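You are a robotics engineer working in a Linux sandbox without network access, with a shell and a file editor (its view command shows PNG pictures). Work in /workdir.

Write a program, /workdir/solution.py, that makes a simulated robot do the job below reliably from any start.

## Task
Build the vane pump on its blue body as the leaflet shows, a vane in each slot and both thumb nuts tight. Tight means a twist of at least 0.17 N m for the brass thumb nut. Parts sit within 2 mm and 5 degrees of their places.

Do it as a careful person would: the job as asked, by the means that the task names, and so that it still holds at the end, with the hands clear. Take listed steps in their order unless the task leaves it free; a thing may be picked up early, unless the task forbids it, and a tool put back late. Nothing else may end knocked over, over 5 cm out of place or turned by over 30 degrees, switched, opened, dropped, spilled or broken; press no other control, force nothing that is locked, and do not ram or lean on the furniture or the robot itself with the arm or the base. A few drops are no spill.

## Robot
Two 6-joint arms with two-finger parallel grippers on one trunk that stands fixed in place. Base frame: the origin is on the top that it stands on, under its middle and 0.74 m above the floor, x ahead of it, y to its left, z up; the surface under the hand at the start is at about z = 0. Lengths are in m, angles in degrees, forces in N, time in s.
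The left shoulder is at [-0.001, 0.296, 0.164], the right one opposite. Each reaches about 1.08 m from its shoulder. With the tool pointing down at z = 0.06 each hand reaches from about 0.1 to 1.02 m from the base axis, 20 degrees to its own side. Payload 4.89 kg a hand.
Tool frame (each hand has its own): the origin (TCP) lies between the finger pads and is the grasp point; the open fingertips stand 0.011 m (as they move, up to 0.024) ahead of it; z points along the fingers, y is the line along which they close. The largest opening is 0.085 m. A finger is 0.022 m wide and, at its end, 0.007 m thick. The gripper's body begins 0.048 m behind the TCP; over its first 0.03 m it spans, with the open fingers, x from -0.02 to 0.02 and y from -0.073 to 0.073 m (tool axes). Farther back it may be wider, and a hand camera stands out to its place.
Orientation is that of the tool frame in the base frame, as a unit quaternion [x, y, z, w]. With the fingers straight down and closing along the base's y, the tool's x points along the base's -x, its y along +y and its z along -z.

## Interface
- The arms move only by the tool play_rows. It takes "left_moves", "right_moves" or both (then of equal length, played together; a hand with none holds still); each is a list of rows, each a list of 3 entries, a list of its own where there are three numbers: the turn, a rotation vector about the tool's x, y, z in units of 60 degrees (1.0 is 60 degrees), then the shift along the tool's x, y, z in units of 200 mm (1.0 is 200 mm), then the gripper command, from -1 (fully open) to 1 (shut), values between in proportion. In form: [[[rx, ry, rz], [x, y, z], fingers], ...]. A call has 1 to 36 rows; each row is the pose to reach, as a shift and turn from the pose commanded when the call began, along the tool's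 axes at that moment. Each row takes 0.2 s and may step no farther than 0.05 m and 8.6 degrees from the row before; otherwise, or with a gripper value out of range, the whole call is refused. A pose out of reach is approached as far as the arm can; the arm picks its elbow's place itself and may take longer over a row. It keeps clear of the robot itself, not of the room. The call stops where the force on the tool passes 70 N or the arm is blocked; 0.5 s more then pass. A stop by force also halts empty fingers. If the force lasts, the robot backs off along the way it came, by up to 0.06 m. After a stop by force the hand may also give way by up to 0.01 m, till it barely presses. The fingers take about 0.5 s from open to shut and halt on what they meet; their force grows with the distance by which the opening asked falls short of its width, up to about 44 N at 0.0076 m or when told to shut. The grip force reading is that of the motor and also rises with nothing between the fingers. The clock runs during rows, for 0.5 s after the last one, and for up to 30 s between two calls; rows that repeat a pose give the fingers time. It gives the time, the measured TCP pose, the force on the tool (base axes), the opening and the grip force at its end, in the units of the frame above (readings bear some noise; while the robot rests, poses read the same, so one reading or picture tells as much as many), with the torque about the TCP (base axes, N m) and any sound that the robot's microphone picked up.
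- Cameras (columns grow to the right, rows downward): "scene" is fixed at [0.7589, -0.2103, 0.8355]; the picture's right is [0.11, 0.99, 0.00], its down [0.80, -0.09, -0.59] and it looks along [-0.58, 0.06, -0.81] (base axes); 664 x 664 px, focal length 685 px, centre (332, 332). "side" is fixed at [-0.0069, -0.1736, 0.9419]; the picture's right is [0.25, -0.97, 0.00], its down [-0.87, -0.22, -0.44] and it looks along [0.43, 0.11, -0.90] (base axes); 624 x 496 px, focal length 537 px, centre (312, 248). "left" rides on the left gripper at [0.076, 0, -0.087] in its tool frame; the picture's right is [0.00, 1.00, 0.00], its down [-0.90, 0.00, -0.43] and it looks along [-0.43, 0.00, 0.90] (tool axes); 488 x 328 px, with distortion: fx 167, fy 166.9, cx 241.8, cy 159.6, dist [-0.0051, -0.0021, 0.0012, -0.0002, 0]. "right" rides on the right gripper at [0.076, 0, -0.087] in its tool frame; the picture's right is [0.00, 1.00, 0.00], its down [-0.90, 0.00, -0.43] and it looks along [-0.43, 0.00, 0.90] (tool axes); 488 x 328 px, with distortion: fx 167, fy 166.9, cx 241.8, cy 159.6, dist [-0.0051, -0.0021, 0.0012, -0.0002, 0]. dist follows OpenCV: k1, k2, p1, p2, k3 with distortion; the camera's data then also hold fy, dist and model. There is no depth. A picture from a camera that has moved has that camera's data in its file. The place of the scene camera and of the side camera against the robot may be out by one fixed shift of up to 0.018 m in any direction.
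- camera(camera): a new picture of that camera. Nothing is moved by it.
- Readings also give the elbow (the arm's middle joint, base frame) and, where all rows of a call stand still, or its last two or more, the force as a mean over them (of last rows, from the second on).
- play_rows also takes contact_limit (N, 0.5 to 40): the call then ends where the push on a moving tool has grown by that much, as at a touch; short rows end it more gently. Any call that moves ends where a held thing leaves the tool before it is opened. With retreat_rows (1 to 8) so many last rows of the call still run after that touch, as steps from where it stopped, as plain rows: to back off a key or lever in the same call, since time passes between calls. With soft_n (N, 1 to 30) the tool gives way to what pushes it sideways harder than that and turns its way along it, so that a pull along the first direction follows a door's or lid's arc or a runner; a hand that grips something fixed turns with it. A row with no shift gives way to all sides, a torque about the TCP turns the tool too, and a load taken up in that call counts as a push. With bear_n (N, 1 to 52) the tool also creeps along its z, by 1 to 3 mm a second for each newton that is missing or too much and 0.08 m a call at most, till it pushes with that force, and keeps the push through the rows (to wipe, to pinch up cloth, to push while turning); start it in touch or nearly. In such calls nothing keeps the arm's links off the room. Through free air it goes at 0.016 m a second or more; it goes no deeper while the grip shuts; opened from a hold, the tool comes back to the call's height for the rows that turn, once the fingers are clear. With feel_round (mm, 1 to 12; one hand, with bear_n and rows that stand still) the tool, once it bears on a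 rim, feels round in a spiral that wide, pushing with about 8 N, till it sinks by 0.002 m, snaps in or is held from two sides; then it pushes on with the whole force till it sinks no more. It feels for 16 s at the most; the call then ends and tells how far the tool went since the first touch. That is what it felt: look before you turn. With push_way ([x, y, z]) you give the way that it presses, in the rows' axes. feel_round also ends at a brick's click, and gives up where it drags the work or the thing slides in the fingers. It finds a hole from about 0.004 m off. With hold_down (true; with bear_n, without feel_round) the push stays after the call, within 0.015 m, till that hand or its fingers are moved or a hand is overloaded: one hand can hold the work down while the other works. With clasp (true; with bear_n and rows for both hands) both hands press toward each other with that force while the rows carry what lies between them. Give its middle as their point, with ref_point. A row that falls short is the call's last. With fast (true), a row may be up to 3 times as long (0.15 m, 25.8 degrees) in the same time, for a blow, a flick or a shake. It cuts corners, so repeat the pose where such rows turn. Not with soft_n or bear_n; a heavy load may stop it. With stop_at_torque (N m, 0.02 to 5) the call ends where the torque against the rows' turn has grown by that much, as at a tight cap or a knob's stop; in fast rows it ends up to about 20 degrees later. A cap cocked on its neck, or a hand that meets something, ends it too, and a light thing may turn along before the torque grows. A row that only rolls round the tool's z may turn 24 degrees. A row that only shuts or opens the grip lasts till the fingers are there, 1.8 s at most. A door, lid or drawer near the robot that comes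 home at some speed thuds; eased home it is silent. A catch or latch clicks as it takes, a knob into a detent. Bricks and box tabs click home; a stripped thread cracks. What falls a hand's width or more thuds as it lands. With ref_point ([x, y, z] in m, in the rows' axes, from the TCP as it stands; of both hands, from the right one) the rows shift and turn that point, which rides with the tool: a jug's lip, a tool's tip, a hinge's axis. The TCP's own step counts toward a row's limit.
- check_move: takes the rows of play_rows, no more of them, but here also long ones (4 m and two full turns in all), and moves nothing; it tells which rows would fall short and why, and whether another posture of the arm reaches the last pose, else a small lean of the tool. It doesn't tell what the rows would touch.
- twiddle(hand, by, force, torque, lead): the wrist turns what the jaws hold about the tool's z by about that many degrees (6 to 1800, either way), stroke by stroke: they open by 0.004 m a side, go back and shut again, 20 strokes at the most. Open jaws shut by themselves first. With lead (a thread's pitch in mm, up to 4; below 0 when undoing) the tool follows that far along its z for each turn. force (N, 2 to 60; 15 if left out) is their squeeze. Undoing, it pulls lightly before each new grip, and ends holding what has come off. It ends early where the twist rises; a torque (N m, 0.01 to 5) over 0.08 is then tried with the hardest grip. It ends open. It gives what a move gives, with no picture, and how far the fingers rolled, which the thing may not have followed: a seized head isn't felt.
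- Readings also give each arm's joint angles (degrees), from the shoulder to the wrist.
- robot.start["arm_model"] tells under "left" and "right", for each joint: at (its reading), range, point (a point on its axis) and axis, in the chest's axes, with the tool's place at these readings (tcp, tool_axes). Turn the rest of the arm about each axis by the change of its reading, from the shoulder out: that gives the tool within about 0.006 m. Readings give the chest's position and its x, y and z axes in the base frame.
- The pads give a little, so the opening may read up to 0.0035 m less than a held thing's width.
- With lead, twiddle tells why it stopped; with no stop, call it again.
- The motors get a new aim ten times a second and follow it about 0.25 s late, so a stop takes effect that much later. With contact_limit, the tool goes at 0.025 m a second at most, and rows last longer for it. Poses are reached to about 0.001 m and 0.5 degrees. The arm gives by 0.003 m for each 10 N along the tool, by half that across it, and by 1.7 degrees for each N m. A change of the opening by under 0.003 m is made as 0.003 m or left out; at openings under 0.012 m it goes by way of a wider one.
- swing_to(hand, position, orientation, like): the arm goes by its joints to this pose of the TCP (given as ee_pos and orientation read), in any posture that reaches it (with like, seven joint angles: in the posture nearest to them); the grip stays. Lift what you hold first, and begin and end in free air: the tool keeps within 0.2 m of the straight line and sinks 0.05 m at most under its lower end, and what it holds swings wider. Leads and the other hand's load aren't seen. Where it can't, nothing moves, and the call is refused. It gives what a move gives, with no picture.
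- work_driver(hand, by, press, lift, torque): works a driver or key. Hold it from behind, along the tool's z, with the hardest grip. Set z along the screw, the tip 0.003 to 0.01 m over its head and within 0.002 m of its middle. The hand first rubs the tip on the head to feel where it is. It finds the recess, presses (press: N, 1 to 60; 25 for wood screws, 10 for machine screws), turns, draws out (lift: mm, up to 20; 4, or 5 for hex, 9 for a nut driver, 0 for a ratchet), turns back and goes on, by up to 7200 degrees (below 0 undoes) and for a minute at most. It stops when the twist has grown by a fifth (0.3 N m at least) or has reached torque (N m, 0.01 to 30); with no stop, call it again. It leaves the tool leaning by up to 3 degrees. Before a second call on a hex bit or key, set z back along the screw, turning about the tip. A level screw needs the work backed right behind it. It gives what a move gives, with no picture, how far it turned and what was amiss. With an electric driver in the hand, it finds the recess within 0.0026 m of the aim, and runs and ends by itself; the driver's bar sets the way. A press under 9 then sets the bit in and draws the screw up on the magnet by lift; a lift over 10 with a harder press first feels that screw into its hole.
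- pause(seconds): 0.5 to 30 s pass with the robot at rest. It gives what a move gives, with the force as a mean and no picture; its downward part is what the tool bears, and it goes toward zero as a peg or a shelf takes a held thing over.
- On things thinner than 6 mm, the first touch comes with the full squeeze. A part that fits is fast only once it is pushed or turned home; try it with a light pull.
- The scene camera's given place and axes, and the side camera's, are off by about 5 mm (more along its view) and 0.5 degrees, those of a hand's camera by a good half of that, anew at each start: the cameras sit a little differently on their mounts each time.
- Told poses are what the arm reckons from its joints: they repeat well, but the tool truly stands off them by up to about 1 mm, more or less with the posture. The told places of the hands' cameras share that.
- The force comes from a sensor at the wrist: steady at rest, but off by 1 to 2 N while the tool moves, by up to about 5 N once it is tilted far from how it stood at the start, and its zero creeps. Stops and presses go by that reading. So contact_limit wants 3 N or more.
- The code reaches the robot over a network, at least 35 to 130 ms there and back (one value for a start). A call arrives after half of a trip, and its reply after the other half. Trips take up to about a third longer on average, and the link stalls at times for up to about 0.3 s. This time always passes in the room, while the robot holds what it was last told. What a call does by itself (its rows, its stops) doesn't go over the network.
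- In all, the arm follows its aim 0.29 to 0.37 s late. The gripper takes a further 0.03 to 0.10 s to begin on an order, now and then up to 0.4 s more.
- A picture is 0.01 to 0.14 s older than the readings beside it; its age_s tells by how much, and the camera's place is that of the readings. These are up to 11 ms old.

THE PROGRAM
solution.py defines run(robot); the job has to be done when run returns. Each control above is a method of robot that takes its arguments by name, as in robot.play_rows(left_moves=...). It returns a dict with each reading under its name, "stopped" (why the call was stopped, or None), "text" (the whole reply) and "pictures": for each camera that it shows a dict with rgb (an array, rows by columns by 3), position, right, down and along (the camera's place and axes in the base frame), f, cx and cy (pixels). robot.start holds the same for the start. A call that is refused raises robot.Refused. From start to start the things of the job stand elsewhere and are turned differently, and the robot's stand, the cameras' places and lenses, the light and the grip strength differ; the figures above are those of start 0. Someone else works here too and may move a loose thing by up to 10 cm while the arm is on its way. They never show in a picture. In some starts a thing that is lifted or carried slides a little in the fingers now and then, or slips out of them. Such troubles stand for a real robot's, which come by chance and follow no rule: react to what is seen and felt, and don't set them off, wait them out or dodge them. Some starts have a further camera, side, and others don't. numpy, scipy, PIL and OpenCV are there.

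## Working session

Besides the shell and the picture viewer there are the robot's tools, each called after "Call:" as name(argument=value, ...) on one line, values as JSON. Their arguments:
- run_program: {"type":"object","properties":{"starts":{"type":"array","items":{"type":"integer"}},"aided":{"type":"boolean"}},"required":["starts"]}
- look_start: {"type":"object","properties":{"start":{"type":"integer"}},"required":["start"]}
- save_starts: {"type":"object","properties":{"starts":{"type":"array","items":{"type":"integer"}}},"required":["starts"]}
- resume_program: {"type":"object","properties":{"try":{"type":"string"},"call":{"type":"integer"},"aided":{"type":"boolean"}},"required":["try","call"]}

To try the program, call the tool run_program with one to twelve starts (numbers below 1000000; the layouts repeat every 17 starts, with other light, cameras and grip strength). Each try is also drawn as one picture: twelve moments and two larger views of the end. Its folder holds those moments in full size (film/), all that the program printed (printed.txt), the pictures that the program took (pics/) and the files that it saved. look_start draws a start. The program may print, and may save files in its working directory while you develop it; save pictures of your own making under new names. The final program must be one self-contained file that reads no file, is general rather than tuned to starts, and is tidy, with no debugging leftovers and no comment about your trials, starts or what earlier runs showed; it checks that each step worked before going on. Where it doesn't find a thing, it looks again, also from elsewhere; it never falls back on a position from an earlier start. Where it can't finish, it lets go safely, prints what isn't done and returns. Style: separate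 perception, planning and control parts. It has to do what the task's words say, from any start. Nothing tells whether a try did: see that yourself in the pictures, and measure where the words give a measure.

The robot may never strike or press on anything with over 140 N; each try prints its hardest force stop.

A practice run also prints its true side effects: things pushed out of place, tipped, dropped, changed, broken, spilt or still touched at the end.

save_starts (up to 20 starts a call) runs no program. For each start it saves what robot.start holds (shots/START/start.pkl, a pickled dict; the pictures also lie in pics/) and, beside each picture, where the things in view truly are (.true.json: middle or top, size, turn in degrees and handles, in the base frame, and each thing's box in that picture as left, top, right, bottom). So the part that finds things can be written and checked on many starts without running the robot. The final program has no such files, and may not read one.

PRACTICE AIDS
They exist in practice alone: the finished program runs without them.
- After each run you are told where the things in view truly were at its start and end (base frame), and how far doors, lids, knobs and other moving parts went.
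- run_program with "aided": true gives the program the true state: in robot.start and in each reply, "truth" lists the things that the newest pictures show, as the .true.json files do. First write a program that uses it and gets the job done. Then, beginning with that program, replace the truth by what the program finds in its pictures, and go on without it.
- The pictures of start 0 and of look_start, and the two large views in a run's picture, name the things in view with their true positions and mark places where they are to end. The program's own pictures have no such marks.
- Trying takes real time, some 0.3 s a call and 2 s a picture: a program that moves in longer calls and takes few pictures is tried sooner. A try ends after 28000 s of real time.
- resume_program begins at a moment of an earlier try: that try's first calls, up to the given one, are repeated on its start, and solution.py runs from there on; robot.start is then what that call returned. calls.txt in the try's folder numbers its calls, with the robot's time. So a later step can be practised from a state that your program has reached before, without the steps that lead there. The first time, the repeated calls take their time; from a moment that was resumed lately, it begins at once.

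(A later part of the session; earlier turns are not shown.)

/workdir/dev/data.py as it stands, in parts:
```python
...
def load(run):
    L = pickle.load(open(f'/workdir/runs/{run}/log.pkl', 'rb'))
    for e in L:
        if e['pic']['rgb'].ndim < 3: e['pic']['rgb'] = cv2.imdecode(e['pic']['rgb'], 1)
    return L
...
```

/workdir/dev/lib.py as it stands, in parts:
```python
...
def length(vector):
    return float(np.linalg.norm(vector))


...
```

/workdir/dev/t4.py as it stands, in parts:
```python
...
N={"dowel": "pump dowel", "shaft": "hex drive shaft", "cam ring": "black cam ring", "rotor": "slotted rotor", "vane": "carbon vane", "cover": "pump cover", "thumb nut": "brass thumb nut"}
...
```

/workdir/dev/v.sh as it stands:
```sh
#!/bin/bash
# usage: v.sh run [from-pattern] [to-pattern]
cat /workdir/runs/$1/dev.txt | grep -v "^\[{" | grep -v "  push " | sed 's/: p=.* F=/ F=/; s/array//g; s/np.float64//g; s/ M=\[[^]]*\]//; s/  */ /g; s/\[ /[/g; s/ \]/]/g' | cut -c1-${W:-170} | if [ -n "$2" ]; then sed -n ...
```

Call:
run_program(starts=[17,20,22,23,29,31,28,30], aided=true)

```text
start 17: the program ran to its end; ended at 3164 s after 1592 calls; force stops 0; side effects: none; picture: runs/032_start17/film.png
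truly, at the start (base frame, m): pump dowel middle [0.374, -0.204, 0.029], turned 159.0 degrees; pump dowel middle [0.34, -0.293, 0.029], turned 159.0 degrees; hex drive shaft middle [0.357, -0.248, 0.053], turned -111.0 degrees; slotted rotor middle [0.313, 0.189, 0.013], turned 164.0 degrees; carbon vane middle [0.294, -0.173, 0.018], turned -111.0 degrees; carbon vane middle [0.277, -0.218, 0.018], turned -111.0 degrees; carbon vane middle [0.26, -0.263, 0.018], turned -111.0 degrees; carbon vane middle [0.329, -0.187, 0.018], turned -111.0 degrees; carbon vane middle [0.312, -0.231, 0.018], turned -111.0 degrees; carbon vane middle [0.295, -0.276, 0.018], turned -111.0 degrees; black cam ring middle [0.153, 0.052, 0.013], turned 166.0 degrees; pump cover middle [0.419, 0.072, 0.013], turned 28.0 degrees; brass thumb nut middle [0.299, 0.094, 0.011], turned -134.0 degrees; brass thumb nut middle [0.256, -0.362, 0.011], turned -28.0 degrees; vane pump leaflet middle [0.628, -0.084, 0.133], turned -89.0 degrees; change gear leaflet middle [0.588, -0.685, 0.133], turned -90.0 degrees
truly, at the end (base frame, m): pump dowel middle [0.333, -0.03, 0.05], turned -171.0 degrees; pump dowel middle [0.253, -0.071, 0.05], turned 150.0 degrees; hex drive shaft middle [0.29, -0.045, 0.056], turned -90.0 degrees; slotted rotor middle [0.29, -0.045, 0.053], turned 150.0 degrees; carbon vane middle [0.272, -0.055, 0.053], turned -150.0 degrees; carbon vane middle [0.29, -0.025, 0.053], turned -90.0 degrees; carbon vane middle [0.273, -0.035, 0.053], turned 150.0 degrees; carbon vane middle [0.29, -0.065, 0.053], turned -88.0 degrees; carbon vane middle [0.307, -0.056, 0.053], turned 150.0 degrees; carbon vane middle [0.308, -0.035, 0.053], turned -150.0 degrees; black cam ring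 middle [0.293, -0.045, 0.053], turned -90.0 degrees; pump cover middle [0.293, -0.045, 0.079], turned -90.0 degrees; brass thumb nut middle [0.299, 0.094, 0.011], turned -134.0 degrees; brass thumb nut middle [0.252, -0.271, 0.024], turned 36.0 degrees; yellow brass gear middle [0.255, -0.44, 0.006], turned -93.0 degrees; bright steel gear middle [0.35, -0.44, 0.006], turned -91.0 degrees
dowel 1: injected drop.
shaft: injected drop.
rotor: injected drop.
vane 1: injected drop.
vane 4: injected drop.
thumb nut 1: injected drop.
thumb nut 1: the left arm fell short of its aim.
thumb nut 1: the left arm fell short of its aim.
thumb nut 1: the left arm fell short of its aim.
thumb nut 1: the left arm fell short of its aim.
thumb nut 1: the left arm fell behind on its way.
thumb nut 1: the left arm fell behind on its way.
thumb nut 1: the left arm fell behind on its way.
thumb nut 1: the left arm fell short of its aim.
thumb nut 1: the left arm fell short of its aim.
thumb nut 1: the left arm fell behind on its way.
thumb nut 1: the left arm fell short of its aim.
thumb nut 1: the left arm fell short of its aim.
thumb nut 1: the left arm fell short of its aim.
thumb nut 1: the left arm fell short of its aim.
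thumb nut 1: the left arm fell short of its aim.
thumb nut 1: the left arm fell short of its aim.
thumb nut 1: the left arm fell behind on its way.
thumb nut 1: the left arm fell short of its aim.
thumb nut 1: the left arm fell behind on its way.
thumb nut 1: the left arm fell short of its aim.
thumb nut 1: the left arm fell short of its aim.
thumb nut 1: the left arm fell behind on its way.
thumb nut 1: the left arm fell short of its aim.
Stopped: the thumb nut 1 couldn't be fitted. Not done: thumb nut 1, thumb nut 2.
Withdrawing: the left arm fell short of its aim.
Withdrawing: the left arm fell short of its aim.
Withdrawing: the left arm fell short of its aim.

start 20: the program ran to its end; ended at 2751 s after 1392 calls; force stops 0; side effects: none; picture: runs/032_start20/film.png
truly, at the start (base frame, m): pump dowel middle [0.288, 0.358, 0.029], turned 157.0 degrees; pump dowel middle [0.251, 0.27, 0.029], turned 157.0 degrees; hex drive shaft middle [0.269, 0.314, 0.053], turned -113.0 degrees; slotted rotor middle [0.167, 0.891, 0.013], turned 115.0 degrees; carbon vane middle [0.209, 0.391, 0.018], turned -113.0 degrees; carbon vane middle [0.19, 0.347, 0.018], turned -113.0 degrees; carbon vane middle [0.171, 0.303, 0.018], turned -113.0 degrees; carbon vane middle [0.244, 0.377, 0.018], turned -113.0 degrees; carbon vane middle [0.225, 0.332, 0.018], turned -113.0 degrees; carbon vane middle [0.206, 0.288, 0.018], turned -113.0 degrees; black cam ring middle [0.05, 0.663, 0.013], turned 64.0 degrees; pump cover middle [0.376, 0.775, 0.013], turned -67.0 degrees; brass thumb nut middle [0.224, 0.653, 0.011], turned -42.0 degrees; brass thumb nut middle [0.374, 0.554, 0.011], turned -36.0 degrees; change gear leaflet middle [0.589, -0.085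, 0.133], turned -90.0 degrees; brown fiber gear middle [0.35, 0.07, 0.006], turned -88.0 degrees
truly, at the end (base frame, m): pump dowel middle [0.253, 0.529, 0.05], turned -56.0 degrees; pump dowel middle [0.333, 0.571, 0.05], turned 180.0 degrees; hex drive shaft middle [0.29, 0.555, 0.056], turned -89.0 degrees; slotted rotor middle [0.29, 0.555, 0.053], turned 91.0 degrees; carbon vane middle [0.272, 0.565, 0.053], turned -29.0 degrees; carbon vane middle [0.29, 0.575, 0.053], turned -89.0 degrees; carbon vane middle [0.29, 0.535, 0.053], turned -90.0 degrees; carbon vane middle [0.273, 0.544, 0.053], turned 31.0 degrees; carbon vane middle [0.308, 0.545, 0.053], turned 150.0 degrees; black cam ring middle [0.292, 0.555, 0.053], turned -90.0 degrees; pump cover middle [0.293, 0.555, 0.079], turned -90.0 degrees; brass thumb nut middle [0.306, 0.512, 0.086], turned -99.0 degrees; brass thumb nut middle [0.274, 0.598, 0.086], turned 14.0 degrees; vane holder middle [0.232, 0.329, 0.007], turned -113.0 degrees; vane pump leaflet middle [0.628, 0.604, 0.133], turned -88.0 degrees
dowel 1: injected drop.
solution.py:1619: UserWarning: Gimbal lock detected. Setting third angle to zero since it is not possible to uniquely determine all angles.
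  part.trust_hunch(SURE - 0.03 * count)
shaft: injected drop.
solution.py:1611: UserWarning: Gimbal lock detected. Setting third angle to zero since it is not possible to uniquely determine all angles.
  part.trust_hunch(SURE)
rotor: injected drop.
vane 1: injected drop.
vane 4: injected drop.
solution.py:1740: UserWarning: Gimbal lock detected. Setting third angle to zero since it is not possible to uniquely determine all angles.
  plan = self.first_possible(part, lambda hand: relocations(hand, kind, grips[hand], tilt, spots, things))
vane 6: the vane isn't between the fingers.
thumb nut 1: injected drop.
The pump is built and both thumb nuts are tight.

start 22: the program ran to its end; ended at 2282 s after 1147 calls; force stops 0; side effects: none; picture: runs/032_start22/film.png
truly, at the start (base frame, m): pump dowel middle [0.287, -0.086, 0.029], turned -172.0 degrees; pump dowel middle [0.3, -0.181, 0.029], turned -172.0 degrees; hex drive shaft middle [0.294, -0.134, 0.053], turned -82.0 degrees; slotted rotor middle [0.182, 0.287, 0.013], turned -169.0 degrees; carbon vane middle [0.202, -0.098, 0.018], turned -82.0 degrees; carbon vane middle [0.209, -0.146, 0.018], turned -82.0 degrees; carbon vane middle [0.215, -0.193, 0.018], turned -82.0 degrees; carbon vane middle [0.239, -0.093, 0.018], turned -82.0 degrees; carbon vane middle [0.246, -0.14, 0.018], turned -82.0 degrees; carbon vane middle [0.253, -0.188, 0.018], turned -82.0 degrees; black cam ring middle [0.153, 0.033, 0.013], turned -119.0 degrees; pump cover middle [0.34, 0.249, 0.013], turned 109.0 degrees; brass thumb nut middle [0.384, 0.019, 0.011], turned -103.0 degrees; brass thumb nut middle [0.311, -0.268, 0.011], turned -124.0 degrees; vane pump leaflet middle [0.596, 0.079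, 0.133], turned -92.0 degrees; bright steel gear middle [0.35, -0.34, 0.006], turned -91.0 degrees
truly, at the end (base frame, m): pump dowel middle [0.253, 0.029, 0.05], turned -29.0 degrees; pump dowel middle [0.333, 0.07, 0.05], turned -180.0 degrees; hex drive shaft middle [0.29, 0.055, 0.056], turned -90.0 degrees; slotted rotor middle [0.29, 0.055, 0.053], turned -150.0 degrees; carbon vane middle [0.308, 0.065, 0.053], turned -149.0 degrees; carbon vane middle [0.272, 0.066, 0.053], turned -30.0 degrees; carbon vane middle [0.29, 0.075, 0.053], turned -89.0 degrees; carbon vane middle [0.273, 0.045, 0.053], turned -150.0 degrees; carbon vane middle [0.29, 0.035, 0.053], turned -90.0 degrees; carbon vane middle [0.308, 0.045, 0.053], turned 150.0 degrees; black cam ring middle [0.293, 0.055, 0.053], turned -90.0 degrees; pump cover middle [0.293, 0.055, 0.079], turned -90.0 degrees; brass thumb nut middle [0.306, 0.012, 0.086], turned -165.0 degrees; brass thumb nut middle [0.274, 0.098, 0.086], turned -107.0 degrees; vane holder middle [0.254, -0.139, 0.007], turned -82.0 degrees; vane pump leaflet middle [0.596, 0.079, 0.133], turned -92.0 degrees
dowel 1: injected drop.
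solution.py:1611: UserWarning: Gimbal lock detected. Setting third angle to zero since it is not possible to uniquely determine all angles.
  part.trust_hunch(SURE)
solution.py:1740: UserWarning: Gimbal lock detected. Setting third angle to zero since it is not possible to uniquely determine all angles.
  plan = self.first_possible(part, lambda hand: relocations(hand, kind, grips[hand], tilt, spots, things))
shaft: injected drop.
cam ring: injected drop.
vane 1: injected drop.
vane 4: injected drop.
vane 5: the vane isn't between the fingers.
thumb nut 1: injected drop.
The pump is built and both thumb nuts are tight.

start 23: the program ran to its end; ended at 4522 s after 1987 calls; force stops 0; side effects: none; picture: runs/032_start23/film.png
truly, at the start (base frame, m): pump dowel middle [0.371, -0.113, 0.029], turned -148.0 degrees; pump dowel middle [0.421, -0.194, 0.029], turned -148.0 degrees; hex drive shaft middle [0.396, -0.154, 0.053], turned -58.0 degrees; slotted rotor middle [0.201, -0.026, 0.013], turned 66.0 degrees; carbon vane middle [0.298, -0.158, 0.018], turned -58.0 degrees; carbon vane middle [0.323, -0.199, 0.018], turned -58.0 degrees; carbon vane middle [0.348, -0.24, 0.018], turned -58.0 degrees; carbon vane middle [0.33, -0.138, 0.018], turned -58.0 degrees; carbon vane middle [0.355, -0.179, 0.018], turned -58.0 degrees; carbon vane middle [0.381, -0.22, 0.018], turned -58.0 degrees; black cam ring middle [0.284, 0.167, 0.013], turned -21.0 degrees; pump cover middle [0.267, 0.341, 0.013], turned 76.0 degrees; brass thumb nut middle [0.224, -0.197, 0.011], turned 51.0 degrees; brass thumb nut middle [0.069, -0.099, 0.011], turned 85.0 degrees; vane pump leaflet middle [0.588, 0.031, 0.133], turned -89.0 degrees; brown fiber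 gear middle [0.35, -0.48, 0.006], turned -88.0 degrees
truly, at the end (base frame, m): pump dowel middle [0.253, -0.021, 0.05], turned -89.0 degrees; pump dowel middle [0.333, 0.02, 0.05], turned -90.0 degrees; hex drive shaft middle [0.291, 0.005, 0.056], turned -28.0 degrees; slotted rotor middle [0.291, 0.005, 0.053], turned 93.0 degrees; carbon vane middle [0.199, 0.165, 0.013], turned 60.0 degrees; carbon vane middle [0.159, 0.085, 0.013], turned 59.0 degrees; carbon vane middle [0.199, -0.116, 0.013], turned -60.0 degrees; carbon vane middle [0.319, 0.165, 0.013], turned 60.0 degrees; carbon vane middle [0.159, -0.035, 0.013], turned 60.0 degrees; black cam ring middle [0.293, 0.004, 0.053], turned -90.0 degrees; pump cover middle [0.267, 0.341, 0.013], turned 76.0 degrees; brass thumb nut middle [0.224, -0.197, 0.011], turned 51.0 degrees; brass thumb nut middle [0.069, -0.099, 0.011], turned 85.0 degrees; bright steel gear middle [0.35, -0.39, 0.006], turned -91.0 degrees; brown fiber gear middle [0.35, -0.48, 0.006], turned -88.0 degrees; yellow brass gear middle [0.255, -0.39, 0.006], turned -93.0 degrees
dowel 1: injected drop.
shaft: injected drop.
vane 1: injected drop.
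vane 1: the top of the vane 1 is felt +12.1 mm from its height.
vane 1: the vane doesn't go in.
vane 1: the vane doesn't go in.
vane 1: the vane doesn't go in.
vane 1: the vane doesn't go in.
vane 1: the vane doesn't go in.
vane 1: the vane doesn't go in.
vane 1: the vane doesn't go in.
vane 1: the vane doesn't go in.
vane 1: the vane doesn't go in.
vane 1: the vane doesn't go in.
vane 1: the vane doesn't go in.
vane 1: the vane doesn't go in.
vane 1: the vane doesn't go in.
vane 1: the vane doesn't go in.
vane 1: the vane doesn't go in.
vane 1: the vane doesn't go in.
vane 1: the vane doesn't go in.
vane 1: the part slipped from the fingers.
solution.py:1611: UserWarning: Gimbal lock detected. Setting third angle to zero since it is not possible to uniquely determine all angles.
  part.trust_hunch(SURE)
vane 1: the vane doesn't go in.
vane 1: the left arm fell short of its aim.
vane 1: the left arm fell short of its aim.
Stopped: the vane 1 couldn't be fitted. Not done: vane 1, vane 2, vane 3, vane 4, vane 5, vane 6, cover, thumb nut 1, thumb nut 2.
Withdrawing: the left arm fell short of its aim.
Withdrawing: the left arm fell short of its aim.
Withdrawing: the left arm fell short of its aim.

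start 29: the program ran to its end; ended at 2049 s after 1175 calls; force stops 0; side effects: none; picture: runs/032_start29/film.png
truly, at the start (base frame, m): pump dowel middle [0.214, -0.06, 0.029], turned -178.0 degrees; pump dowel middle [0.218, -0.156, 0.029], turned -178.0 degrees; hex drive shaft middle [0.216, -0.108, 0.053], turned -88.0 degrees; slotted rotor middle [0.375, 0.147, 0.013], turned -158.0 degrees; carbon vane middle [0.128, -0.063, 0.018], turned -88.0 degrees; carbon vane middle [0.13, -0.111, 0.018], turned -88.0 degrees; carbon vane middle [0.132, -0.159, 0.018], turned -88.0 degrees; carbon vane middle [0.166, -0.062, 0.018], turned -88.0 degrees; carbon vane middle [0.168, -0.11, 0.018], turned -88.0 degrees; carbon vane middle [0.17, -0.158, 0.018], turned -88.0 degrees; black cam ring middle [0.3, 0.321, 0.013], turned 160.0 degrees; pump cover middle [0.126, 0.11, 0.013], turned -177.0 degrees; brass thumb nut middle [0.338, -0.141, 0.011], turned 41.0 degrees; brass thumb nut middle [0.401, -0.222, 0.011], turned -46.0 degrees; vane pump leaflet middle [0.591, -0.065, 0.133], turned -98.0 degrees; change gear leaflet middle [0.589, -0.585, 0.133], turned -90.0 degrees
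truly, at the end (base frame, m): pump dowel middle [0.333, 0.07, 0.05], turned -179.0 degrees; pump dowel middle [0.253, 0.029, 0.05], turned -180.0 degrees; hex drive shaft middle [0.306, -0.077, 0.081], turned -87.0 degrees; slotted rotor middle [0.375, 0.147, 0.013], turned -158.0 degrees; carbon vane middle [0.236, -0.014, 0.043], turned -92.0 degrees; carbon vane middle [0.234, -0.061, 0.034], turned -92.0 degrees; carbon vane middle [0.233, -0.108, 0.025], turned -92.0 degrees; carbon vane middle [0.274, -0.016, 0.05], turned -92.0 degrees; carbon vane middle [0.269, -0.11, 0.032], turned -92.0 degrees; black cam ring middle [0.3, 0.321, 0.013], turned 160.0 degrees; pump cover middle [0.126, 0.11, 0.013], turned -177.0 degrees; brass thumb nut middle [0.338, -0.141, 0.011], turned 41.0 degrees; brass thumb nut middle [0.401, -0.222, 0.011], turned -46.0 degrees
dowel 1: injected drop.
shaft: injected drop.
shaft: the right arm fell behind on its way.
Stopped: a shaft wasn't found. Not done: shaft, cam ring, rotor, vane 1, vane 2, vane 3, vane 4, vane 5, vane 6, cover, thumb nut 1, thumb nut 2.

start 31: the program ran to its end; ended at 2212 s after 1077 calls; force stops 0; side effects: none; picture: runs/032_start31/film.png
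truly, at the start (base frame, m): pump dowel middle [0.251, -0.205, 0.029], turned -160.0 degrees; pump dowel middle [0.285, -0.295, 0.029], turned -160.0 degrees; hex drive shaft middle [0.268, -0.25, 0.053], turned -70.0 degrees; slotted rotor middle [0.085, 0.27, 0.013], turned -143.0 degrees; carbon vane middle [0.17, -0.235, 0.018], turned -70.0 degrees; carbon vane middle [0.187, -0.28, 0.018], turned -70.0 degrees; carbon vane middle [0.204, -0.325, 0.018], turned -70.0 degrees; carbon vane middle [0.206, -0.222, 0.018], turned -70.0 degrees; carbon vane middle [0.223, -0.267, 0.018], turned -70.0 degrees; carbon vane middle [0.24, -0.312, 0.018], turned -70.0 degrees; black cam ring middle [0.367, 0.307, 0.013], turned -48.0 degrees; pump cover middle [0.2, 0.105, 0.013], turned 103.0 degrees; brass thumb nut middle [0.174, -0.104, 0.011], turned 20.0 degrees; brass thumb nut middle [0.384, -0.302, 0.011], turned -62.0 degrees; change gear leaflet middle [0.589, -0.685, 0.133], turned -90.0 degrees; brown fiber gear middle [0.35, -0.53, 0.006], turned -88.0 degrees
truly, at the end (base frame, m): pump dowel middle [0.253, -0.071, 0.05], turned 139.0 degrees; pump dowel middle [0.333, -0.03, 0.05], turned -90.0 degrees; hex drive shaft middle [0.29, -0.045, 0.056], turned -31.0 degrees; slotted rotor middle [0.29, -0.045, 0.053], turned -150.0 degrees; carbon vane middle [0.308, -0.035, 0.053], turned 30.0 degrees; carbon vane middle [0.273, -0.055, 0.053], turned -150.0 degrees; carbon vane middle [0.29, -0.025, 0.053], turned -90.0 degrees; carbon vane middle [0.273, -0.035, 0.053], turned -30.0 degrees; carbon vane middle [0.29, -0.066, 0.053], turned -90.0 degrees; carbon vane middle [0.308, -0.055, 0.053], turned -30.0 degrees; black cam ring middle [0.293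, -0.045, 0.053], turned -90.0 degrees; pump cover middle [0.293, -0.045, 0.079], turned -90.0 degrees; brass thumb nut middle [0.274, -0.002, 0.086], turned 11.0 degrees; brass thumb nut middle [0.306, -0.088, 0.086], turned -147.0 degrees; vane pump leaflet middle [0.564, -0.012, 0.133], turned -75.0 degrees; vane holder middle [0.23, -0.264, 0.007], turned -70.0 degrees
dowel 1: injected drop.
solution.py:1611: UserWarning: Gimbal lock detected. Setting third angle to zero since it is not possible to uniquely determine all angles.
  part.trust_hunch(SURE)
shaft: injected drop.
cam ring: the cam ring isn't between the fingers.
rotor: injected drop.
vane 1: injected drop.
vane 4: injected drop.
vane 5: the vane is out of reach.
vane 6: the vane is out of reach.
thumb nut 1: injected drop.
The pump is built and both thumb nuts are tight.

start 28: the program ran to its end; ended at 2228 s after 1128 calls; force stops 0; side effects: none; picture: runs/032_start28/film.png
truly, at the start (base frame, m): pump dowel middle [0.283, -0.087, 0.029], turned 151.0 degrees; pump dowel middle [0.237, -0.171, 0.029], turned 151.0 degrees; hex drive shaft middle [0.26, -0.129, 0.053], turned -119.0 degrees; slotted rotor middle [0.367, 0.142, 0.013], turned -156.0 degrees; carbon vane middle [0.208, -0.045, 0.018], turned -119.0 degrees; carbon vane middle [0.185, -0.087, 0.018], turned -119.0 degrees; carbon vane middle [0.162, -0.129, 0.018], turned -119.0 degrees; carbon vane middle [0.241, -0.064, 0.018], turned -119.0 degrees; carbon vane middle [0.218, -0.106, 0.018], turned -119.0 degrees; carbon vane middle [0.195, -0.148, 0.018], turned -119.0 degrees; black cam ring middle [0.119, 0.168, 0.013], turned 132.0 degrees; pump cover middle [0.352, 0.403, 0.013], turned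 62.0 degrees; brass thumb nut middle [0.44, -0.049, 0.011], turned 157.0 degrees; brass thumb nut middle [0.485, -0.11, 0.011], turned 158.0 degrees; vane pump leaflet middle [0.603, 0.184, 0.133], turned -91.0 degrees; change gear leaflet middle [0.588, -0.585, 0.133], turned -90.0 degrees
truly, at the end (base frame, m): pump dowel middle [0.253, 0.029, 0.05], turned -13.0 degrees; hex drive shaft middle [0.29, 0.055, 0.056], turned 150.0 degrees; slotted rotor middle [0.291, 0.055, 0.053], turned 150.0 degrees; carbon vane middle [0.272, 0.044, 0.053], turned 30.0 degrees; carbon vane middle [0.29, 0.035, 0.053], turned -90.0 degrees; black cam ring middle [0.293, 0.055, 0.053], turned -90.0 degrees; pump cover middle [0.293, 0.055, 0.079], turned -90.0 degrees; brass thumb nut middle [0.306, 0.012, 0.086], turned 107.0 degrees; brass thumb nut middle [0.274, 0.098, 0.086], turned 120.0 degrees; vane holder middle [0.225, -0.109, 0.007], turned -119.0 degrees; vane pump leaflet middle [0.603, 0.184, 0.133], turned -91.0 degrees
dowel 1: injected drop.
solution.py:1619: UserWarning: Gimbal lock detected. Setting third angle to zero since it is not possible to uniquely determine all angles.
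  part.trust_hunch(SURE - 0.03 * count)
shaft: the part slipped from the fingers.
shaft: injected drop.
solution.py:1611: UserWarning: Gimbal lock detected. Setting third angle to zero since it is not possible to uniquely determine all angles.
  part.trust_hunch(SURE)
rotor: injected drop.
vane 1: injected drop.
vane 4: injected drop.
thumb nut 1: injected drop.
The pump is built and both thumb nuts are tight.

start 30: the program ran to its end; ended at 1965 s after 954 calls; force stops 0; side effects: none; picture: runs/032_start30/film.png
truly, at the start (base frame, m): pump dowel middle [0.444, -0.144, 0.029], turned 178.0 degrees; pump dowel middle [0.44, -0.24, 0.029], turned 178.0 degrees; hex drive shaft middle [0.442, -0.192, 0.053], turned -92.0 degrees; slotted rotor middle [0.396, 0.091, 0.013], turned 159.0 degrees; carbon vane middle [0.358, -0.141, 0.018], turned -92.0 degrees; carbon vane middle [0.356, -0.189, 0.018], turned -92.0 degrees; carbon vane middle [0.354, -0.237, 0.018], turned -92.0 degrees; carbon vane middle [0.396, -0.142, 0.018], turned -92.0 degrees; carbon vane middle [0.394, -0.19, 0.018], turned -92.0 degrees; carbon vane middle [0.392, -0.238, 0.018], turned -92.0 degrees; black cam ring middle [0.219, 0.064, 0.013], turned 7.0 degrees; pump cover middle [0.345, 0.212, 0.013], turned 88.0 degrees; brass thumb nut middle [0.195, -0.155, 0.011], turned -24.0 degrees; brass thumb nut middle [0.456, 0.005, 0.011], turned 34.0 degrees; change gear leaflet middle [0.588, -0.685, 0.133], turned -90.0 degrees; vane pump leaflet middle [0.609, 0.01, 0.133], turned -83.0 degrees
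truly, at the end (base frame, m): pump dowel middle [0.253, -0.071, 0.05], turned 146.0 degrees; hex drive shaft middle [0.29, -0.045, 0.056], turned -30.0 degrees; slotted rotor middle [0.29, -0.045, 0.053], turned -150.0 degrees; carbon vane middle [0.273, -0.056, 0.053], turned 30.0 degrees; carbon vane middle [0.29, -0.025, 0.053], turned -90.0 degrees; carbon vane middle [0.29, -0.065, 0.053], turned -90.0 degrees; carbon vane middle [0.308, -0.055, 0.053], turned 150.0 degrees; black cam ring middle [0.293, -0.045, 0.053], turned -90.0 degrees; pump cover middle [0.293, -0.045, 0.079], turned -90.0 degrees; brass thumb nut middle [0.274, -0.002, 0.086], turned -33.0 degrees; brass thumb nut middle [0.306, -0.088, 0.086], turned -28.0 degrees; vane holder middle [0.402, -0.19, 0.007], turned -92.0 degrees; vane pump leaflet middle [0.609, 0.01, 0.133], turned -83.0 degrees
dowel 1: injected drop.
shaft: injected drop.
vane 1: injected drop.
vane 4: injected drop.
solution.py:1611: UserWarning: Gimbal lock detected. Setting third angle to zero since it is not possible to uniquely determine all angles.
  part.trust_hunch(SURE)
solution.py:1740: UserWarning: Gimbal lock detected. Setting third angle to zero since it is not possible to uniquely determine all angles.
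  plan = self.first_possible(part, lambda hand: relocations(hand, kind, grips[hand], tilt, spots, things))
cover: injected drop.
thumb nut 1: injected drop.
The pump is built and both thumb nuts are tight.
```

```bash
cd /workdir/dev; echo == 17; W=420 ./v.sh 032_start17 "DROPPED thumb" | head -22; echo == 29; W=420 ./v.sh 032_start29 "DROPPED shaft" | grep -v "check " | head -24
```

```text
== 17
DROPPED thumb nut 1 0.32
 1662.7 l TROUBLE injected drop F=[0.4 -0.7 -0.3] w=0.0 g=28.1 
== thumb nut 1 recover
 1665.6 l opened F=[0.4 -0.6 -0.3] w=38.0 g=0.0 
 stock [271. -272.] [164, 165, 166]
 holder [319.02 -233.72 0.] [-110.89 0. 0.] 0.76
 last thumb nut [259. -361.] 0.01 200
 fits thumb nut [164, 165, 166] [([254, -269, 24], 0, 0.42, 201), ([244, -276, 25], 90, 0.39, 149), ([257, -267, 25], 90, 0.38, 138), ([251, -272, 25], 90, 0.34, 128)] T [([299, 94, 11], 0), ([252, -271, 24], 90)]
 fits thumb nut [167, 168, 169] [([259, -265, 26], 85, 0.37, 148), ([255, -268, 24], 0, 0.29, 198), ([260, -265, 25], 90, 0.28, 132), ([251, -270, 25], 90, 0.26, 132)] T [([299, 94, 11], 0), ([252, -271, 24], 90)]
 1743.8 l TROUBLE the left arm fell short of its aim F=[0.2 0.1 -0.6] w=85.3 g=0.1 ["left hand out of reach, approached as far as the arm can: row 2 (row 2: the arm would meet the robot's body; short by 0.016 m and 0.0 degrees)"]
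== thumb nut 1 recover
 1744.8 l TROUBLE the left arm fell short of its aim F=[0.8 0.4 -0.4] w=85.3 g=0.0 ["left hand out of reach, approached as far as the arm can: row 1 (row 1: the arm would meet the robot's body; short by 0.006 m and 0.0 degrees)"]
== thumb nut 1 recover
 1745.9 l TROUBLE the left arm fell short of its aim F=[0.5 -0.2 -0.8] w=85.3 g=0.0 ['left hand out of reach, approached as far as the arm can: row 2 (row 2: joint 3 at its end (1 is at the shoulder); short by 0.008 m and 0.0 degrees)']
== thumb nut 1 recover
 stock [271. -272.] [172, 173, 174]
 holder [318.81 -233.55 0.] [-110.94 0. 0.] 0.77
 last thumb nut [256. -363.] 0.0 202
 fits thumb nut [172, 173, 174] [([254, -269, 24], 0, 0.37, 200), ([244, -276, 25], 90, 0.35, 147), ([254, -430, 10], 14, 0.35, 169), ([257, -266, 25], 91, 0.33, 138)] T [([299, 94, 11], 0), ([252, -271, 24], 90)]
 fits thumb nut [175, 176, 177] [([250, -270, 25], 90, 0.29, 132), ([260, -265, 25], 90, 0.26, 132), ([255, -268, 24], 0, 0.26, 198), ([249, -269, 24], 180, 0.24, 199)] T [([299, 94, 11], 0), ([252, -271, 24], 90)]
 1815.5 l TROUBLE the left arm fell short of its aim F=[0.2 0. -0.1] w=85.3 g=0.1 ['left hand out of reach, approached as far as the arm can: row 10 (row 10: joint 3 at its end (1 is at the shoulder); short by 0.005 m and 3.0 degrees)']
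== thumb nut 1 recover
== 29
DROPPED shaft 0.09
 382.5 r TROUBLE injected drop F=[-0.4 -0.4 -0.1] w=0.0 g=31.2 
== shaft recover
 385.4 r opened F=[-0.1 0.3 0.2] w=28.1 g=0.1 
 stock [203. -106.] [43, 44, 45]
 holder [177.05 -109.82 0.] [-87.02 0. 0.] 0.68
 slot shaft [217. -109.] 0.1 143
 last shaft [217. -109.] 0.1 143
 fits shaft [43, 44, 45] [([223, -102, 51], 13, 0.52, 190), ([223, -102, 51], 13, 0.52, 190), ([223, -102, 51], 13, 0.51, 190), ([223, -101, 51], 12, 0.49, 185)] T [([224, -101, 53], 12)]
 fits shaft [46, 47, 48] [([223, -101, 52], 11, 0.34, 184), ([223, -101, 53], 11, 0.31, 184), ([221, -101, 51], 12, 0.14, 178), ([190, -121, 62], 180, 0.09, 178)] T [([224, -101, 53], 12)]
 stock [203. -106.] [49, 50, 51]
 holder [177.13 -109.94 0.] [-87.04 0. 0.] 0.68
 slot shaft [218. -109.] 0.1 142
 last shaft [217. -109.] 0.1 142
 fits shaft [49, 50, 51] [([223, -102, 51], 13, 0.58, 189), ([223, -102, 51], 13, 0.58, 189), ([223, -102, 51], 13, 0.58, 190), ([223, -101, 51], 12, 0.58, 187)] T [([224, -101, 53], 12)]
 fits shaft [52, 53, 54] [([223, -101, 53], 13, 0.4, 188), ([223, -101, 53], 13, 0.39, 187), ([222, -101, 53], 12, 0.19, 182), ([190, -120, 62], 180, 0.09, 173)] T [([224, -101, 53], 12)]
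 stock [290. -96.] [55, 56, 57]
 holder [176.88 -110.03 0.] [-87.08 0. 0.] 0.65
 slot shaft [216. -108.] 0.04 180
 last shaft [216. -108.] 0.04 180
 fits shaft [55, 56, 57] [([223, -102, 51], 13, 0.49, 157), ([223, -102, 51], 13, 0.49, 157), ([223, -102, 51], 13, 0.49, 158), ([274, 57, 48], 90, 0.27, 193)] T [([224, -101, 53], 12)]
 fits shaft [58, 59, 60] [([223, -101, 53], 12, 0.33, 186), ([223, -101, 53], 12, 0.31, 185), ([223, -102, 55], 10, 0.22, 191), ([191, -121, 62], 180, 0.09, 178)] T [([224, -101, 53], 12)]
 stock [150. -246.] [61, 62]
 holder [176.8 -110.14 0.] [-87.07 0. 0.] 0.7
```

```bash
cd /workdir/dev && W=230 ./v.sh 032_start23 "== rotor" | grep -v "check \|slot \|last " | head -60
```

```text
== rotor 
 plan right grasp [0. 0. 38.53] [30. -0. 0.] w 53.4 goal [290.86 5.21 40.] [30.05 0. 0.] drop 10 leans 0 0
 located 88 [201.37 -25.77 0.] [5.93 0. 0.] 0.77 234 T d=[-0.4 -0.2 0.] yaw=0 tilt=0
 located 89 [201.37 -25.5 0.] [5.92 0. 0.] 0.73 454 T d=[-0.4 -0.5 0.] yaw=0 tilt=0
 882.6 r shut F=[-0.3 0.3 0.1] w=53.6 g=30.5 
 in hand 90 [-0.1 0.18 -0.] [0.19 0. 0.] 0.65 190 T d=[-0.5 -0.4 0.] yaw=0 tilt=0
 in hand 91 [-0.01 0.08 0.52] [0.01 -0.28 0.] 0.75 191 T d=[-0.4 -0.3 -0.1] yaw=-0 tilt=0
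 before entry False [0.5 0.04 65.95] [0.07 -0.28 0.15]
 896.0 r inserted foot [0.22 0.35 10.05] [0.07 -0.16 0.26] F=[-0.3 1.2 -2.9] w=53.6 g=30.8 
 897.2 r opened F=[-0.2 1.7 0.4] w=69.2 g=0.1 
 913.9 r pressed, proud 0.27 F=[0. 1.4 0.5] w=0.0 g=24.6 
 inspected 92 [0.23 -0.4 0.] [-0.02 0. 0.] 0.75 192 T d=[0.1 -0.2 0.] yaw=-0 tilt=0
== vane 1 
 plan right grasp [0. 0. 40.41] [0. -0. 0.] w 4.9 goal [290.88 -14.99 40.] [90.05 0. 0.] drop 12 leans 0 0
 located 93 [363. -174.11 0.] [-58.29 0. 0.] 0.78 318 T d=[-1. -0.5 0.] yaw=0 tilt=0
 located 94 [363.12 -174.19 0.] [-58.25 0. 0.] 0.8 247 T d=[-1.1 -0.4 0.] yaw=0 tilt=0
 931.6 r shut F=[-0.1 1.1 0.5] w=5.3 g=28.6 
 in hand 95 T d=[-1.4 -0.6 -0.2] yaw=0 tilt=1
DROPPED vane 1 0.18
 939.7 r TROUBLE injected drop F=[-1. 1.5 0.1] w=0.0 g=25.0 
== vane 1 recover
 942.7 r opened F=[-0.6 0.9 0.8] w=16.8 g=0.1 
 stock [322. -112.] [96, 97, 98]
 holder [363.12 -174.63 0.] [-58.21 0. 0.] 0.71
 plan right grasp [0. 0. 40.41] [0. -0. 0.] w 4.9 goal [290.88 -14.99 40.] [90.05 0. 0.] drop 12 leans 0 0
 located 99 [363.02 -174.53 0.] [-58.28 0. 0.] 0.7 317 T d=[0. -3.1 2.] yaw=0 tilt=67
 located 100 [363.01 -174.32 0.] [-58.23 0. 0.] 0.72 248 T d=[0.1 -3.3 2.] yaw=0 tilt=67
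 974.8 r shut F=[-0.5 0.5 -0.2] w=4.8 g=28.5 
 in hand 101 T d=[0.7 -3.4 1.9] yaw=-2 tilt=67
 in hand 102 T d=[-1.1 2.7 2.3] yaw=-1 tilt=67
 before entry True [0.38 -0.57 51.91] [0.11 0.07 -0.24]
 987.8 r inserted foot [0.38 -0.57 51.91] [0.11 0.07 -0.24] F=[-0.5 0.7 0.3] w=4.8 g=27.8 ["stopped in row 2 (right hand): the force on the tool changed by as much as was asked; the commanded pose now lies on the row's line, as fa
 990.6 r bearing 10 F=[-0.9 -0.6 10.7] w=4.8 g=28.2 
 992.5 r borne foot [-0.23 0.28 51.32] [0.11 -0.33 -0.32] F=[-0.1 1.5 2.2] w=4.8 g=28.1 
 998.5 r bearing 12 F=[-0.4 1.6 1.3] w=4.8 g=28.2 ['the right tool went since the first touch: [0.0004, -0.0018, -0.0357]', 'stopped in row 10 (right hand): it sank and bears again, or is held from two sides; the commanded pose is
 1000.5 r felt round foot [-1.93 -0.15 15.71] [0.11 0.23 -0.08] F=[-0.6 1.3 0.4] w=4.8 g=28.4 
 1001.8 r opened F=[-1.2 1. 0.6] w=16.8 g=0.1 
 1015.6 r pressed, proud 12.99 F=[-0.2 1.1 2.6] w=0.0 g=25.3 
 1025.1 r pressed, proud 12.09 F=[0.5 0.7 4.4] w=0.0 g=24.7 
 1026.4 r TROUBLE the top of the vane 1 is felt +12.1 mm from its height F=[-0.4 1.9 -0.6] w=0.0 g=25.1 
== vane 1 recover
 stock [291. -15.] [103, 104, 105]
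 fits vane [103, 104, 105] [([292, -46, 20], 0, 0.39, 83), ([292, -46, 21], 2, 0.32, 83), ([293, -46, 73], 90, 0.13, 134), ([345, -42, 10], 90, 0.13, 174)] T [([290, -14, 71], 67)]
 fits vane [106, 107, 108] [([290, -14, 71], 8, 0.18, 87), ([257, -54, 15], 90, 0.26, 138), ([288, -13, 79], 0, 0.14, 136), ([272, -53, 19], 3, 0.19, 83)] T [([290, -14, 71], 67)]
 plan right grasp [0. 0. 40.41] [0. -0. 0.] w 4.9 goal [290.88 -14.99 40.] [90.05 0. 0.] drop 12 leans 0 0
 located 109 [363.02 -174.68 0.] [-58.2 0. 0.] 0.76 341 T d=[-1.2 -0.1 0.] yaw=0 tilt=0
 located 110 [363.25 -174.62 0.] [-58.16 0. 0.] 0.77 304 T d=[-1.5 -0.2 0.] yaw=0 tilt=0
 1105.1 r shut F=[-1.5 1.9 0.8] w=4.8 g=28.2 
 in hand 111 T d=[-1.6 0.1 -0.2] yaw=-0 tilt=1
 in hand 112 T d=[-0.6 -0.7 -0.3] yaw=-0 tilt=0
 before entry True [-0.19 0.4 40.5] [0.03 0.43 0.]
 1118.7 r inserted foot [-0.19 0.4 40.5] [0.03 0.43 0.] F=[-0.8 0.9 1.6] w=4.8 g=27.9 ["stopped in row 3 (right hand): the force on the tool changed by as much as was asked; the commanded pose now lies on the row's line, as far al
 1121.4 r bearing 10 F=[0.2 1.1 10.2] w=4.8 g=28.9 
 1123.4 r borne foot [-0.69 0.54 40.4] [0.03 0.43 0.49] F=[-0.8 1.5 0.9] w=4.8 g=28.3 
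 1141.0 r bearing 12 F=[-0.7 -0.5 7.8] w=4.8 g=27.6 ['the right tool went since the first touch: [0.0009, -0.0016, -0.0008]']
 1142.9 r felt round foot [-2.23 -0.6 39.6] [0.03 0.35 0.57] F=[-1.5 1.5 1.3] w=4.8 g=28.2 
 in hand 113 T d=[-0.3 -1.1 -0.3] yaw=-0 tilt=1
 before entry True [-2.16 -0.54 39.46] [0.03 0.35 0.57]
 1145.4 r inserted foot [-2.16 -0.54 39.46] [0.03 0.35 0.57] F=[-0.8 1.4 1.8] w=4.8 g=28.6 ["stopped in row 3 (right hand): the force on the tool changed by as much as was asked; the commanded pose now lies on the row's line, as f
 1148.2 r bearing 10 F=[-1.2 -1.6 10.1] w=4.8 g=28.6 
```

```bash
cd /workdir/dev && W=520 ./v.sh 032_start29 "stock .150. -246" | grep -v "check \|slot \|last " | head -22 | cut -c1-520; echo == 23; W=200 ./v.sh 032_start23 "DROPPED vane 1" | grep "slot\|last" | head -3;  W=420 ./v.sh 032_start23 | grep "fell short" | head -3
```

```text
 stock [150. -246.] [61, 62]
 holder [176.8 -110.14 0.] [-87.07 0. 0.] 0.7
 fits shaft [61, 62] [([212, -404, 48], 0, -0.07, 115), ([210, -399, 48], 180, -0.08, 106), ([200, -84, 62], 180, 0.21, 99), ([213, -405, 47], 2, -0.09, 116)] T [([224, -101, 53], 12)]
 stock [290. -246.] [63, 64, 65]
 fits shaft [63, 64, 65] [([232, -107, 62], 0, 0.24, 192), ([220, -57, 62], 0, 0.18, 128), ([269, -404, 48], 180, -0.15, 197), ([263, -351, 48], 0, 0.14, 179)] T [([224, -101, 53], 12)]
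 stock [150. 54.] [66, 67, 68]
 holder [177.42 -110.14 0.] [-87.12 0. 0.] 0.67
 fits shaft [66, 67, 68] [([188, -186, 62], 0, 0.22, 123), ([187, -187, 61], 2, 0.2, 116), ([226, 66, 15], 90, 0.12, 295), ([234, 48, 55], 180, 0.08, 201)] T [([224, -101, 53], 12)]
 => [215.52 -108.63 6.53] [-81.47 -7.63 -10.42] 0.4 T d=[0.8 0.1 -0.3] yaw=-3 tilt=12
 pinches {'left': 334, 'right': 321} spots 8
 plan right grasp [1.82 -3.16 61.03] [120. -12.81 0.] w 16.5 goal [320. -65.79 0.] [-90. 0. 0.] drop 0.0 leans 1 13
 625.0 r shut F=[-0.3 -0.8 -0.1] w=17.3 g=39.1 
 632.2 r set down [-0.06 -0.29 38.46] [0.08 0.04 0.14] F=[-0.5 -1. -3.] w=17.3 g=38.4 ["stopped in row 4 (right hand): the force on the tool changed by as much as was asked; the commanded pose now lies on the row's line, as far along as the tool got"]
 633.3 r opened F=[0.4 -0.9 -1.1] w=33.1 g=0.1 
 stock [320. -66.] [69, 70, 71]
 holder [177.03 -107.6 0.] [-85.57 0. 0.] 0.07
kit [('[279.65 -64.47 0.] [-94.92 0. 0.]', 0.32), ('[225.87 -59.67 0.] [85.2 0. 0.]', 0.28)]
 fits shaft [69, 70, 71] [([468, -211, 8], 90, (0.1), 137), ([467, -211, 7], 90, (0.1), 144), ([467, -211, 7], 90, (0.1), 144), ([467, -211, 7], 90, (0.09), 146)] T [([306, -77, 81], 27)]
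== shaft 
 stock [320. -66.] [72, 73, 74]
kit [('[279.53 -64.38 0.] [-94.86 0. 0.]', 0.29), ('[225.66 -59.33 0.] [84.92 0. 0.]', 0.27)]
 fits shaft [72, 73, 74] [([468, -212, 8], 90, (0.12), 139), ([468, -211, 7], 90, (0.08), 147), ([467, -211, 7], 90, (0.07), 147), ([468, -212, 8], 91, (0.04), 139)] T [([306, -77, 81], 27)]
== 23
 slot vane [330. -137.] 0.43 76
 slot vane [333. -140.] 0.07 74
 last vane [290. -15.] 0.41 82
 4402.5 l TROUBLE the left arm fell short of its aim F=[-1.2 -0.8 1.5] w=85.2 g=0.1 ['left hand out of reach, approached as far as the arm can: row 16 (row 16: joint 3 at its end (1 is at the shoulder); short by 0.005 m and 7.0 degrees)']
 4518.9 l TROUBLE the left arm fell short of its aim F=[-1.2 -0.5 1.6] w=85.2 g=0.1 ['left hand out of reach, approached as far as the arm can: row 9 (row 9: joint 3 at its end (1 is at the shoulder); short by 0.004 m and 4.0 degrees)']
```

```bash
cd /workdir/dev && grep "TROUBLE" ../runs/032_start17/dev.txt | tail -24 | sed 's/TROUBLE the left arm//; s/ F=.*hand out of reach, approached as far as the arm can//; s/(1 is at the shoulder)//; s/  */ /g' | cut -c1-200; for s in 20 22 28 30 31; do echo "-- $s"; W=150 ./v.sh 032_start$s "== rotor" "== vane 1" | grep "inserted\|borne\|felt round\|TROUBLE" ; done
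```

```text
 1662.7 l TROUBLE injected drop: p=[ 272.45 -273.8 149.71] yaw=-60.42 F=[ 0.4 -0.7 -0.3] M=[ 0.09 0.06 -0.01] w=0.0 g=28.1 
 1743.8 l fell short of its aim: p=[ 271.29 -461. 98.84] yaw=-67.98: row 2 (row 2: the arm would meet the robot's body; short by 0.016 m and 0.0 degrees)"]
 1744.8 l fell short of its aim: p=[ 271.49 -460.9 104.64] yaw=-67.98: row 1 (row 1: the arm would meet the robot's body; short by 0.006 m and 0.0 degrees)"]
 1745.9 l fell short of its aim: p=[ 270.89 -458.5 124.14] yaw=-67.83: row 2 (row 2: joint 3 at its end ; short by 0.008 m and 0.0 degrees)']
 1815.5 l fell short of its aim: p=[ 292.97 -449.04 150.27] yaw=-26.60: row 10 (row 10: joint 3 at its end ; short by 0.005 m and 3.0 degrees)']
 1890.5 l fell behind on its way: p=[ 261.61 -453.05 140.11] yaw=-68.40: row 3 (row 3: the arm would meet the robot's body; short by 0.01 m and 0.0 degrees)"]
 1969.9 l fell behind on its way: p=[ 262.31 -452.95 140.15] yaw=-68.40: row 3 (row 3: the arm would meet the robot's body; short by 0.01 m and 0.0 degrees)"]
 2048.1 l fell behind on its way: p=[ 261.99 -452.26 142.78] yaw=-68.24: row 3 (row 3: the arm would meet the robot's body; short by 0.007 m and 0.0 degrees)"]
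 2115.5 l fell short of its aim: p=[ 293.97 -444.72 149.52] yaw=-20.15: row 9 (row 9: joint 3 at its end ; short by 0.004 m and 3.0 degrees)']
 2182.5 l fell short of its aim: p=[ 293.53 -445.17 148.88] yaw=-20.28: row 9 (row 9: joint 3 at its end ; short by 0.004 m and 3.0 degrees)']
 2258.1 l fell behind on its way: p=[ 262.4 -452.77 143.01] yaw=-68.24: row 3 (row 3: the arm would meet the robot's body; short by 0.007 m and 0.0 degrees)"]
 2326.9 l fell short of its aim: p=[ 293.99 -444.27 148.98] yaw=-20.15: row 9 (row 9: joint 3 at its end ; short by 0.005 m and 3.0 degrees)']
 2394.7 l fell short of its aim: p=[ 294.18 -444.99 149.45] yaw=-20.04: row 9 (row 9: joint 3 at its end ; short by 0.005 m and 3.0 degrees)']
 2461.3 l fell short of its aim: p=[ 293.4 -444.46 148.81] yaw=-20.15: row 9 (row 9: joint 3 at its end ; short by 0.005 m and 3.0 degrees)']
 2528.8 l fell short of its aim: p=[ 294.06 -445. 149.36] yaw=-19.92: row 9 (row 9: joint 3 at its end ; short by 0.004 m and 3.0 degrees)']
 2595.2 l fell short of its aim: p=[ 293.96 -445.01 149.58] yaw=-20.17: row 9 (row 9: joint 3 at its end ; short by 0.004 m and 3.0 degrees)']
 2663.5 l fell short of its aim: p=[ 294.15 -444.8 149.38] yaw=-20.62: row 9 (row 9: joint 3 at its end ; short by 0.008 m and 8.0 degrees)']
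 2739.6 l fell behind on its way: p=[ 261.31 -453.11 136.31] yaw=-68.40: row 3 (row 3: the arm would meet the robot's body; short by 0.013 m and 0.0 degrees)"]
 2809.1 l fell short of its aim: p=[ 293.24 -444.44 148.44] yaw=-20.17: row 9 (row 9: joint 3 at its end ; short by 0.005 m and 3.0 degrees)']
 2882.4 l fell behind on its way: p=[ 262.03 -452.63 144.38] yaw=-68.08: row 3 (row 3: the arm would meet the robot's body; short by 0.006 m and 0.0 degrees)"]
 2950.2 l fell short of its aim: p=[ 294.24 -444.86 149.88] yaw=-20.28: row 9 (row 9: joint 3 at its end ; short by 0.005 m and 3.0 degrees)']
 3017.1 l fell short of its aim: p=[ 293.22 -444.37 148.65] yaw=-20.04: row 9 (row 9: joint 3 at its end ; short by 0.005 m and 3.0 degrees)']
 3092.3 l fell behind on its way: p=[ 261.84 -453.09 138.19] yaw=-68.24: row 3 (row 3: the arm would meet the robot's body; short by 0.012 m and 0.0 degrees)"]
 3161.5 l fell short of its aim: p=[ 293.79 -444.45 148.96] yaw=-20.28: row 9 (row 9: joint 3 at its end ; short by 0.005 m and 3.0 degrees)']
-- 20
 747.8 l TROUBLE injected drop F=[-0.1 -0.3 -0.8] w=0.0 g=27.0 ['head pan, tilt: [59.6, 47.3]']
 834.2 l inserted foot [0.06 0.07 10.12] [0.16 0.01 -0.02] F=[-0.1 -0.5 -2.2] w=53.6 g=37.4 ['head pan, tilt: [59.6, 47.3]']
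-- 22
 798.0 r inserted foot [-0.45 -0.26 9.8] [-0.32 -0.45 0.16] F=[-0.2 0.2 -2.7] w=53.6 g=35.2 
-- 28
 1153.9 l TROUBLE injected drop F=[0.8 1.3 0.] w=0.0 g=30.7 
 1249.5 l inserted foot [-0.51 0.03 14.16] [-0.09 -0.55 -0.03] F=[0. 1.2 -3.4] w=53.6 g=37.5 
-- 30
 651.4 r inserted foot [0.01 -0.12 9.87] [-0.26 -0.4 -0.11] F=[-0.5 -0.1 -2.5] w=53.6 g=33.9 
-- 31
 796.8 r TROUBLE injected drop F=[-1.2 -0.2 0.7] w=0.0 g=31.1 
 933.1 r inserted foot [0.35 -0.03 10.2] [0.24 -0.26 0.06] F=[-1.2 0.1 -2.6] w=53.6 g=38.5 
```

```bash
cd /workdir/dev && cat > t20.py <<'EOF'
from t17 import *
import os
def cases(kind):
    out=[]
    for run in sorted(os.listdir('/workdir/runs')):
        if run[:3] not in ('029','030','031','032') or not os.path.exists(f'/workdir/runs/{run}/log.pkl'): continue
        L=pickle.load(open(f'/workdir/runs/{run}/log.pkl','rb')); groups={}
        for i,e in enumerate(L):
            for t in e['truth'] or []:
                if t['name']==N[kind] and t['tilt']>3 and e['opening']>80 and e['calibrated']:
                    c=np.array(t['centre'])*1000; pos=np.array(e['pic']['position'])*1000
                    if length((pos-c)[:2])<170: groups.setdefault((tuple((c/4).round().astype(int).tolist()),round(t['tilt']/4)),[t,[]])[1].append((i,int(pos[2])))
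        for g,(t,v) in groups.items(): out.append((run,np.round(np.array(t['centre'])*1000).astype(int).tolist(),t['tilt'],t['yaw'],v[:7]))
    return out
if __name__=='__main__':
    for c in cases(sys.argv[1]): print(*c)
EOF
python t20.py "thumb nut"; for s in 20 22 28 30 31; do W=250 ./v.sh 032_start$s "DROPPED thumb" | grep "fits\|=>" | head -3; done
```

```text
029_start9 [337, -28, 11] 90 -146.0 [(34, 222), (35, 222), (36, 222), (52, 222), (53, 222), (54, 223), (58, 222)]
030_start1 [401, -239, 11] 180 150.0 [(134, 226), (135, 227), (136, 226), (137, 130), (138, 131), (139, 132), (145, 227)]
030_start1 [202, -369, 10] 90 -40.0 [(143, 226), (144, 226), (145, 227), (146, 131), (147, 130), (148, 131)]
030_start1 [399, -85, 11] 180 149.0 [(149, 226), (150, 226), (151, 226)]
030_start1 [401, 114, 10] 90 -180.0 [(152, 226), (153, 226), (154, 227)]
031_start10 [331, -169, 11] 180 -128.0 [(192, 226), (193, 226), (194, 226), (195, 131), (196, 131), (197, 131), (201, 226)]
031_start10 [363, -204, 11] 90 0.0 [(209, 227), (210, 226), (211, 227)]
032_start17 [252, -271, 24] 90 36.0 [(164, 227), (165, 226), (166, 227), (167, 131), (168, 131), (169, 131), (170, 131)]
 fits thumb nut [168, 169, 170] [([385, 19, 10], 0, 0.55, 200), ([385, 19, 10], 0, 0.51, 200), ([384, 19, 10], 180, 0.28, 198), ([385, 19, 11], 90, 0.16, 157)] T [([384, 19, 11], 0), ([311, -268, 11], 0)]
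 fits thumb nut [171, 172, 173] [([384, 19, 10], 0, 0.75, 199), ([384, 19, 10], 1, 0.73, 196), ([384, 19, 10], 1, 0.72, 196), ([384, 19, 10], 3, 0.7, 196)] T [([384, 19, 11], 0), ([311, -268, 11], 0)]
 => [384.08 18.74 0.] [-0.06 0. 0.] 0.75 T d=[-0.1 0.3 0.6] yaw=0 tilt=0
 fits thumb nut [163, 164, 165] [([380, -286, 10], 0, 0.78, 198), ([380, -289, 10], 180, 0.43, 203), ([262, -414, 10], 0, 0.37, 106), ([381, -288, 11], 90, 0.35, 152)] T [([174, -104, 11], 0), ([380, -285, 11], 0)]
 fits thumb nut [166, 167, 168] [([380, -286, 10], 0, 0.69, 198), ([380, -286, 9], 1, 0.68, 197), ([380, -286, 9], 1, 0.68, 197), ([380, -287, 10], 180, 0.35, 189)] T [([174, -104, 11], 0), ([380, -285, 11], 0)]
 => [379.77 -286.13 0.] [-0.04 0. 0.] 0.69 T d=[0.2 1.1 0.6] yaw=0 tilt=0
```

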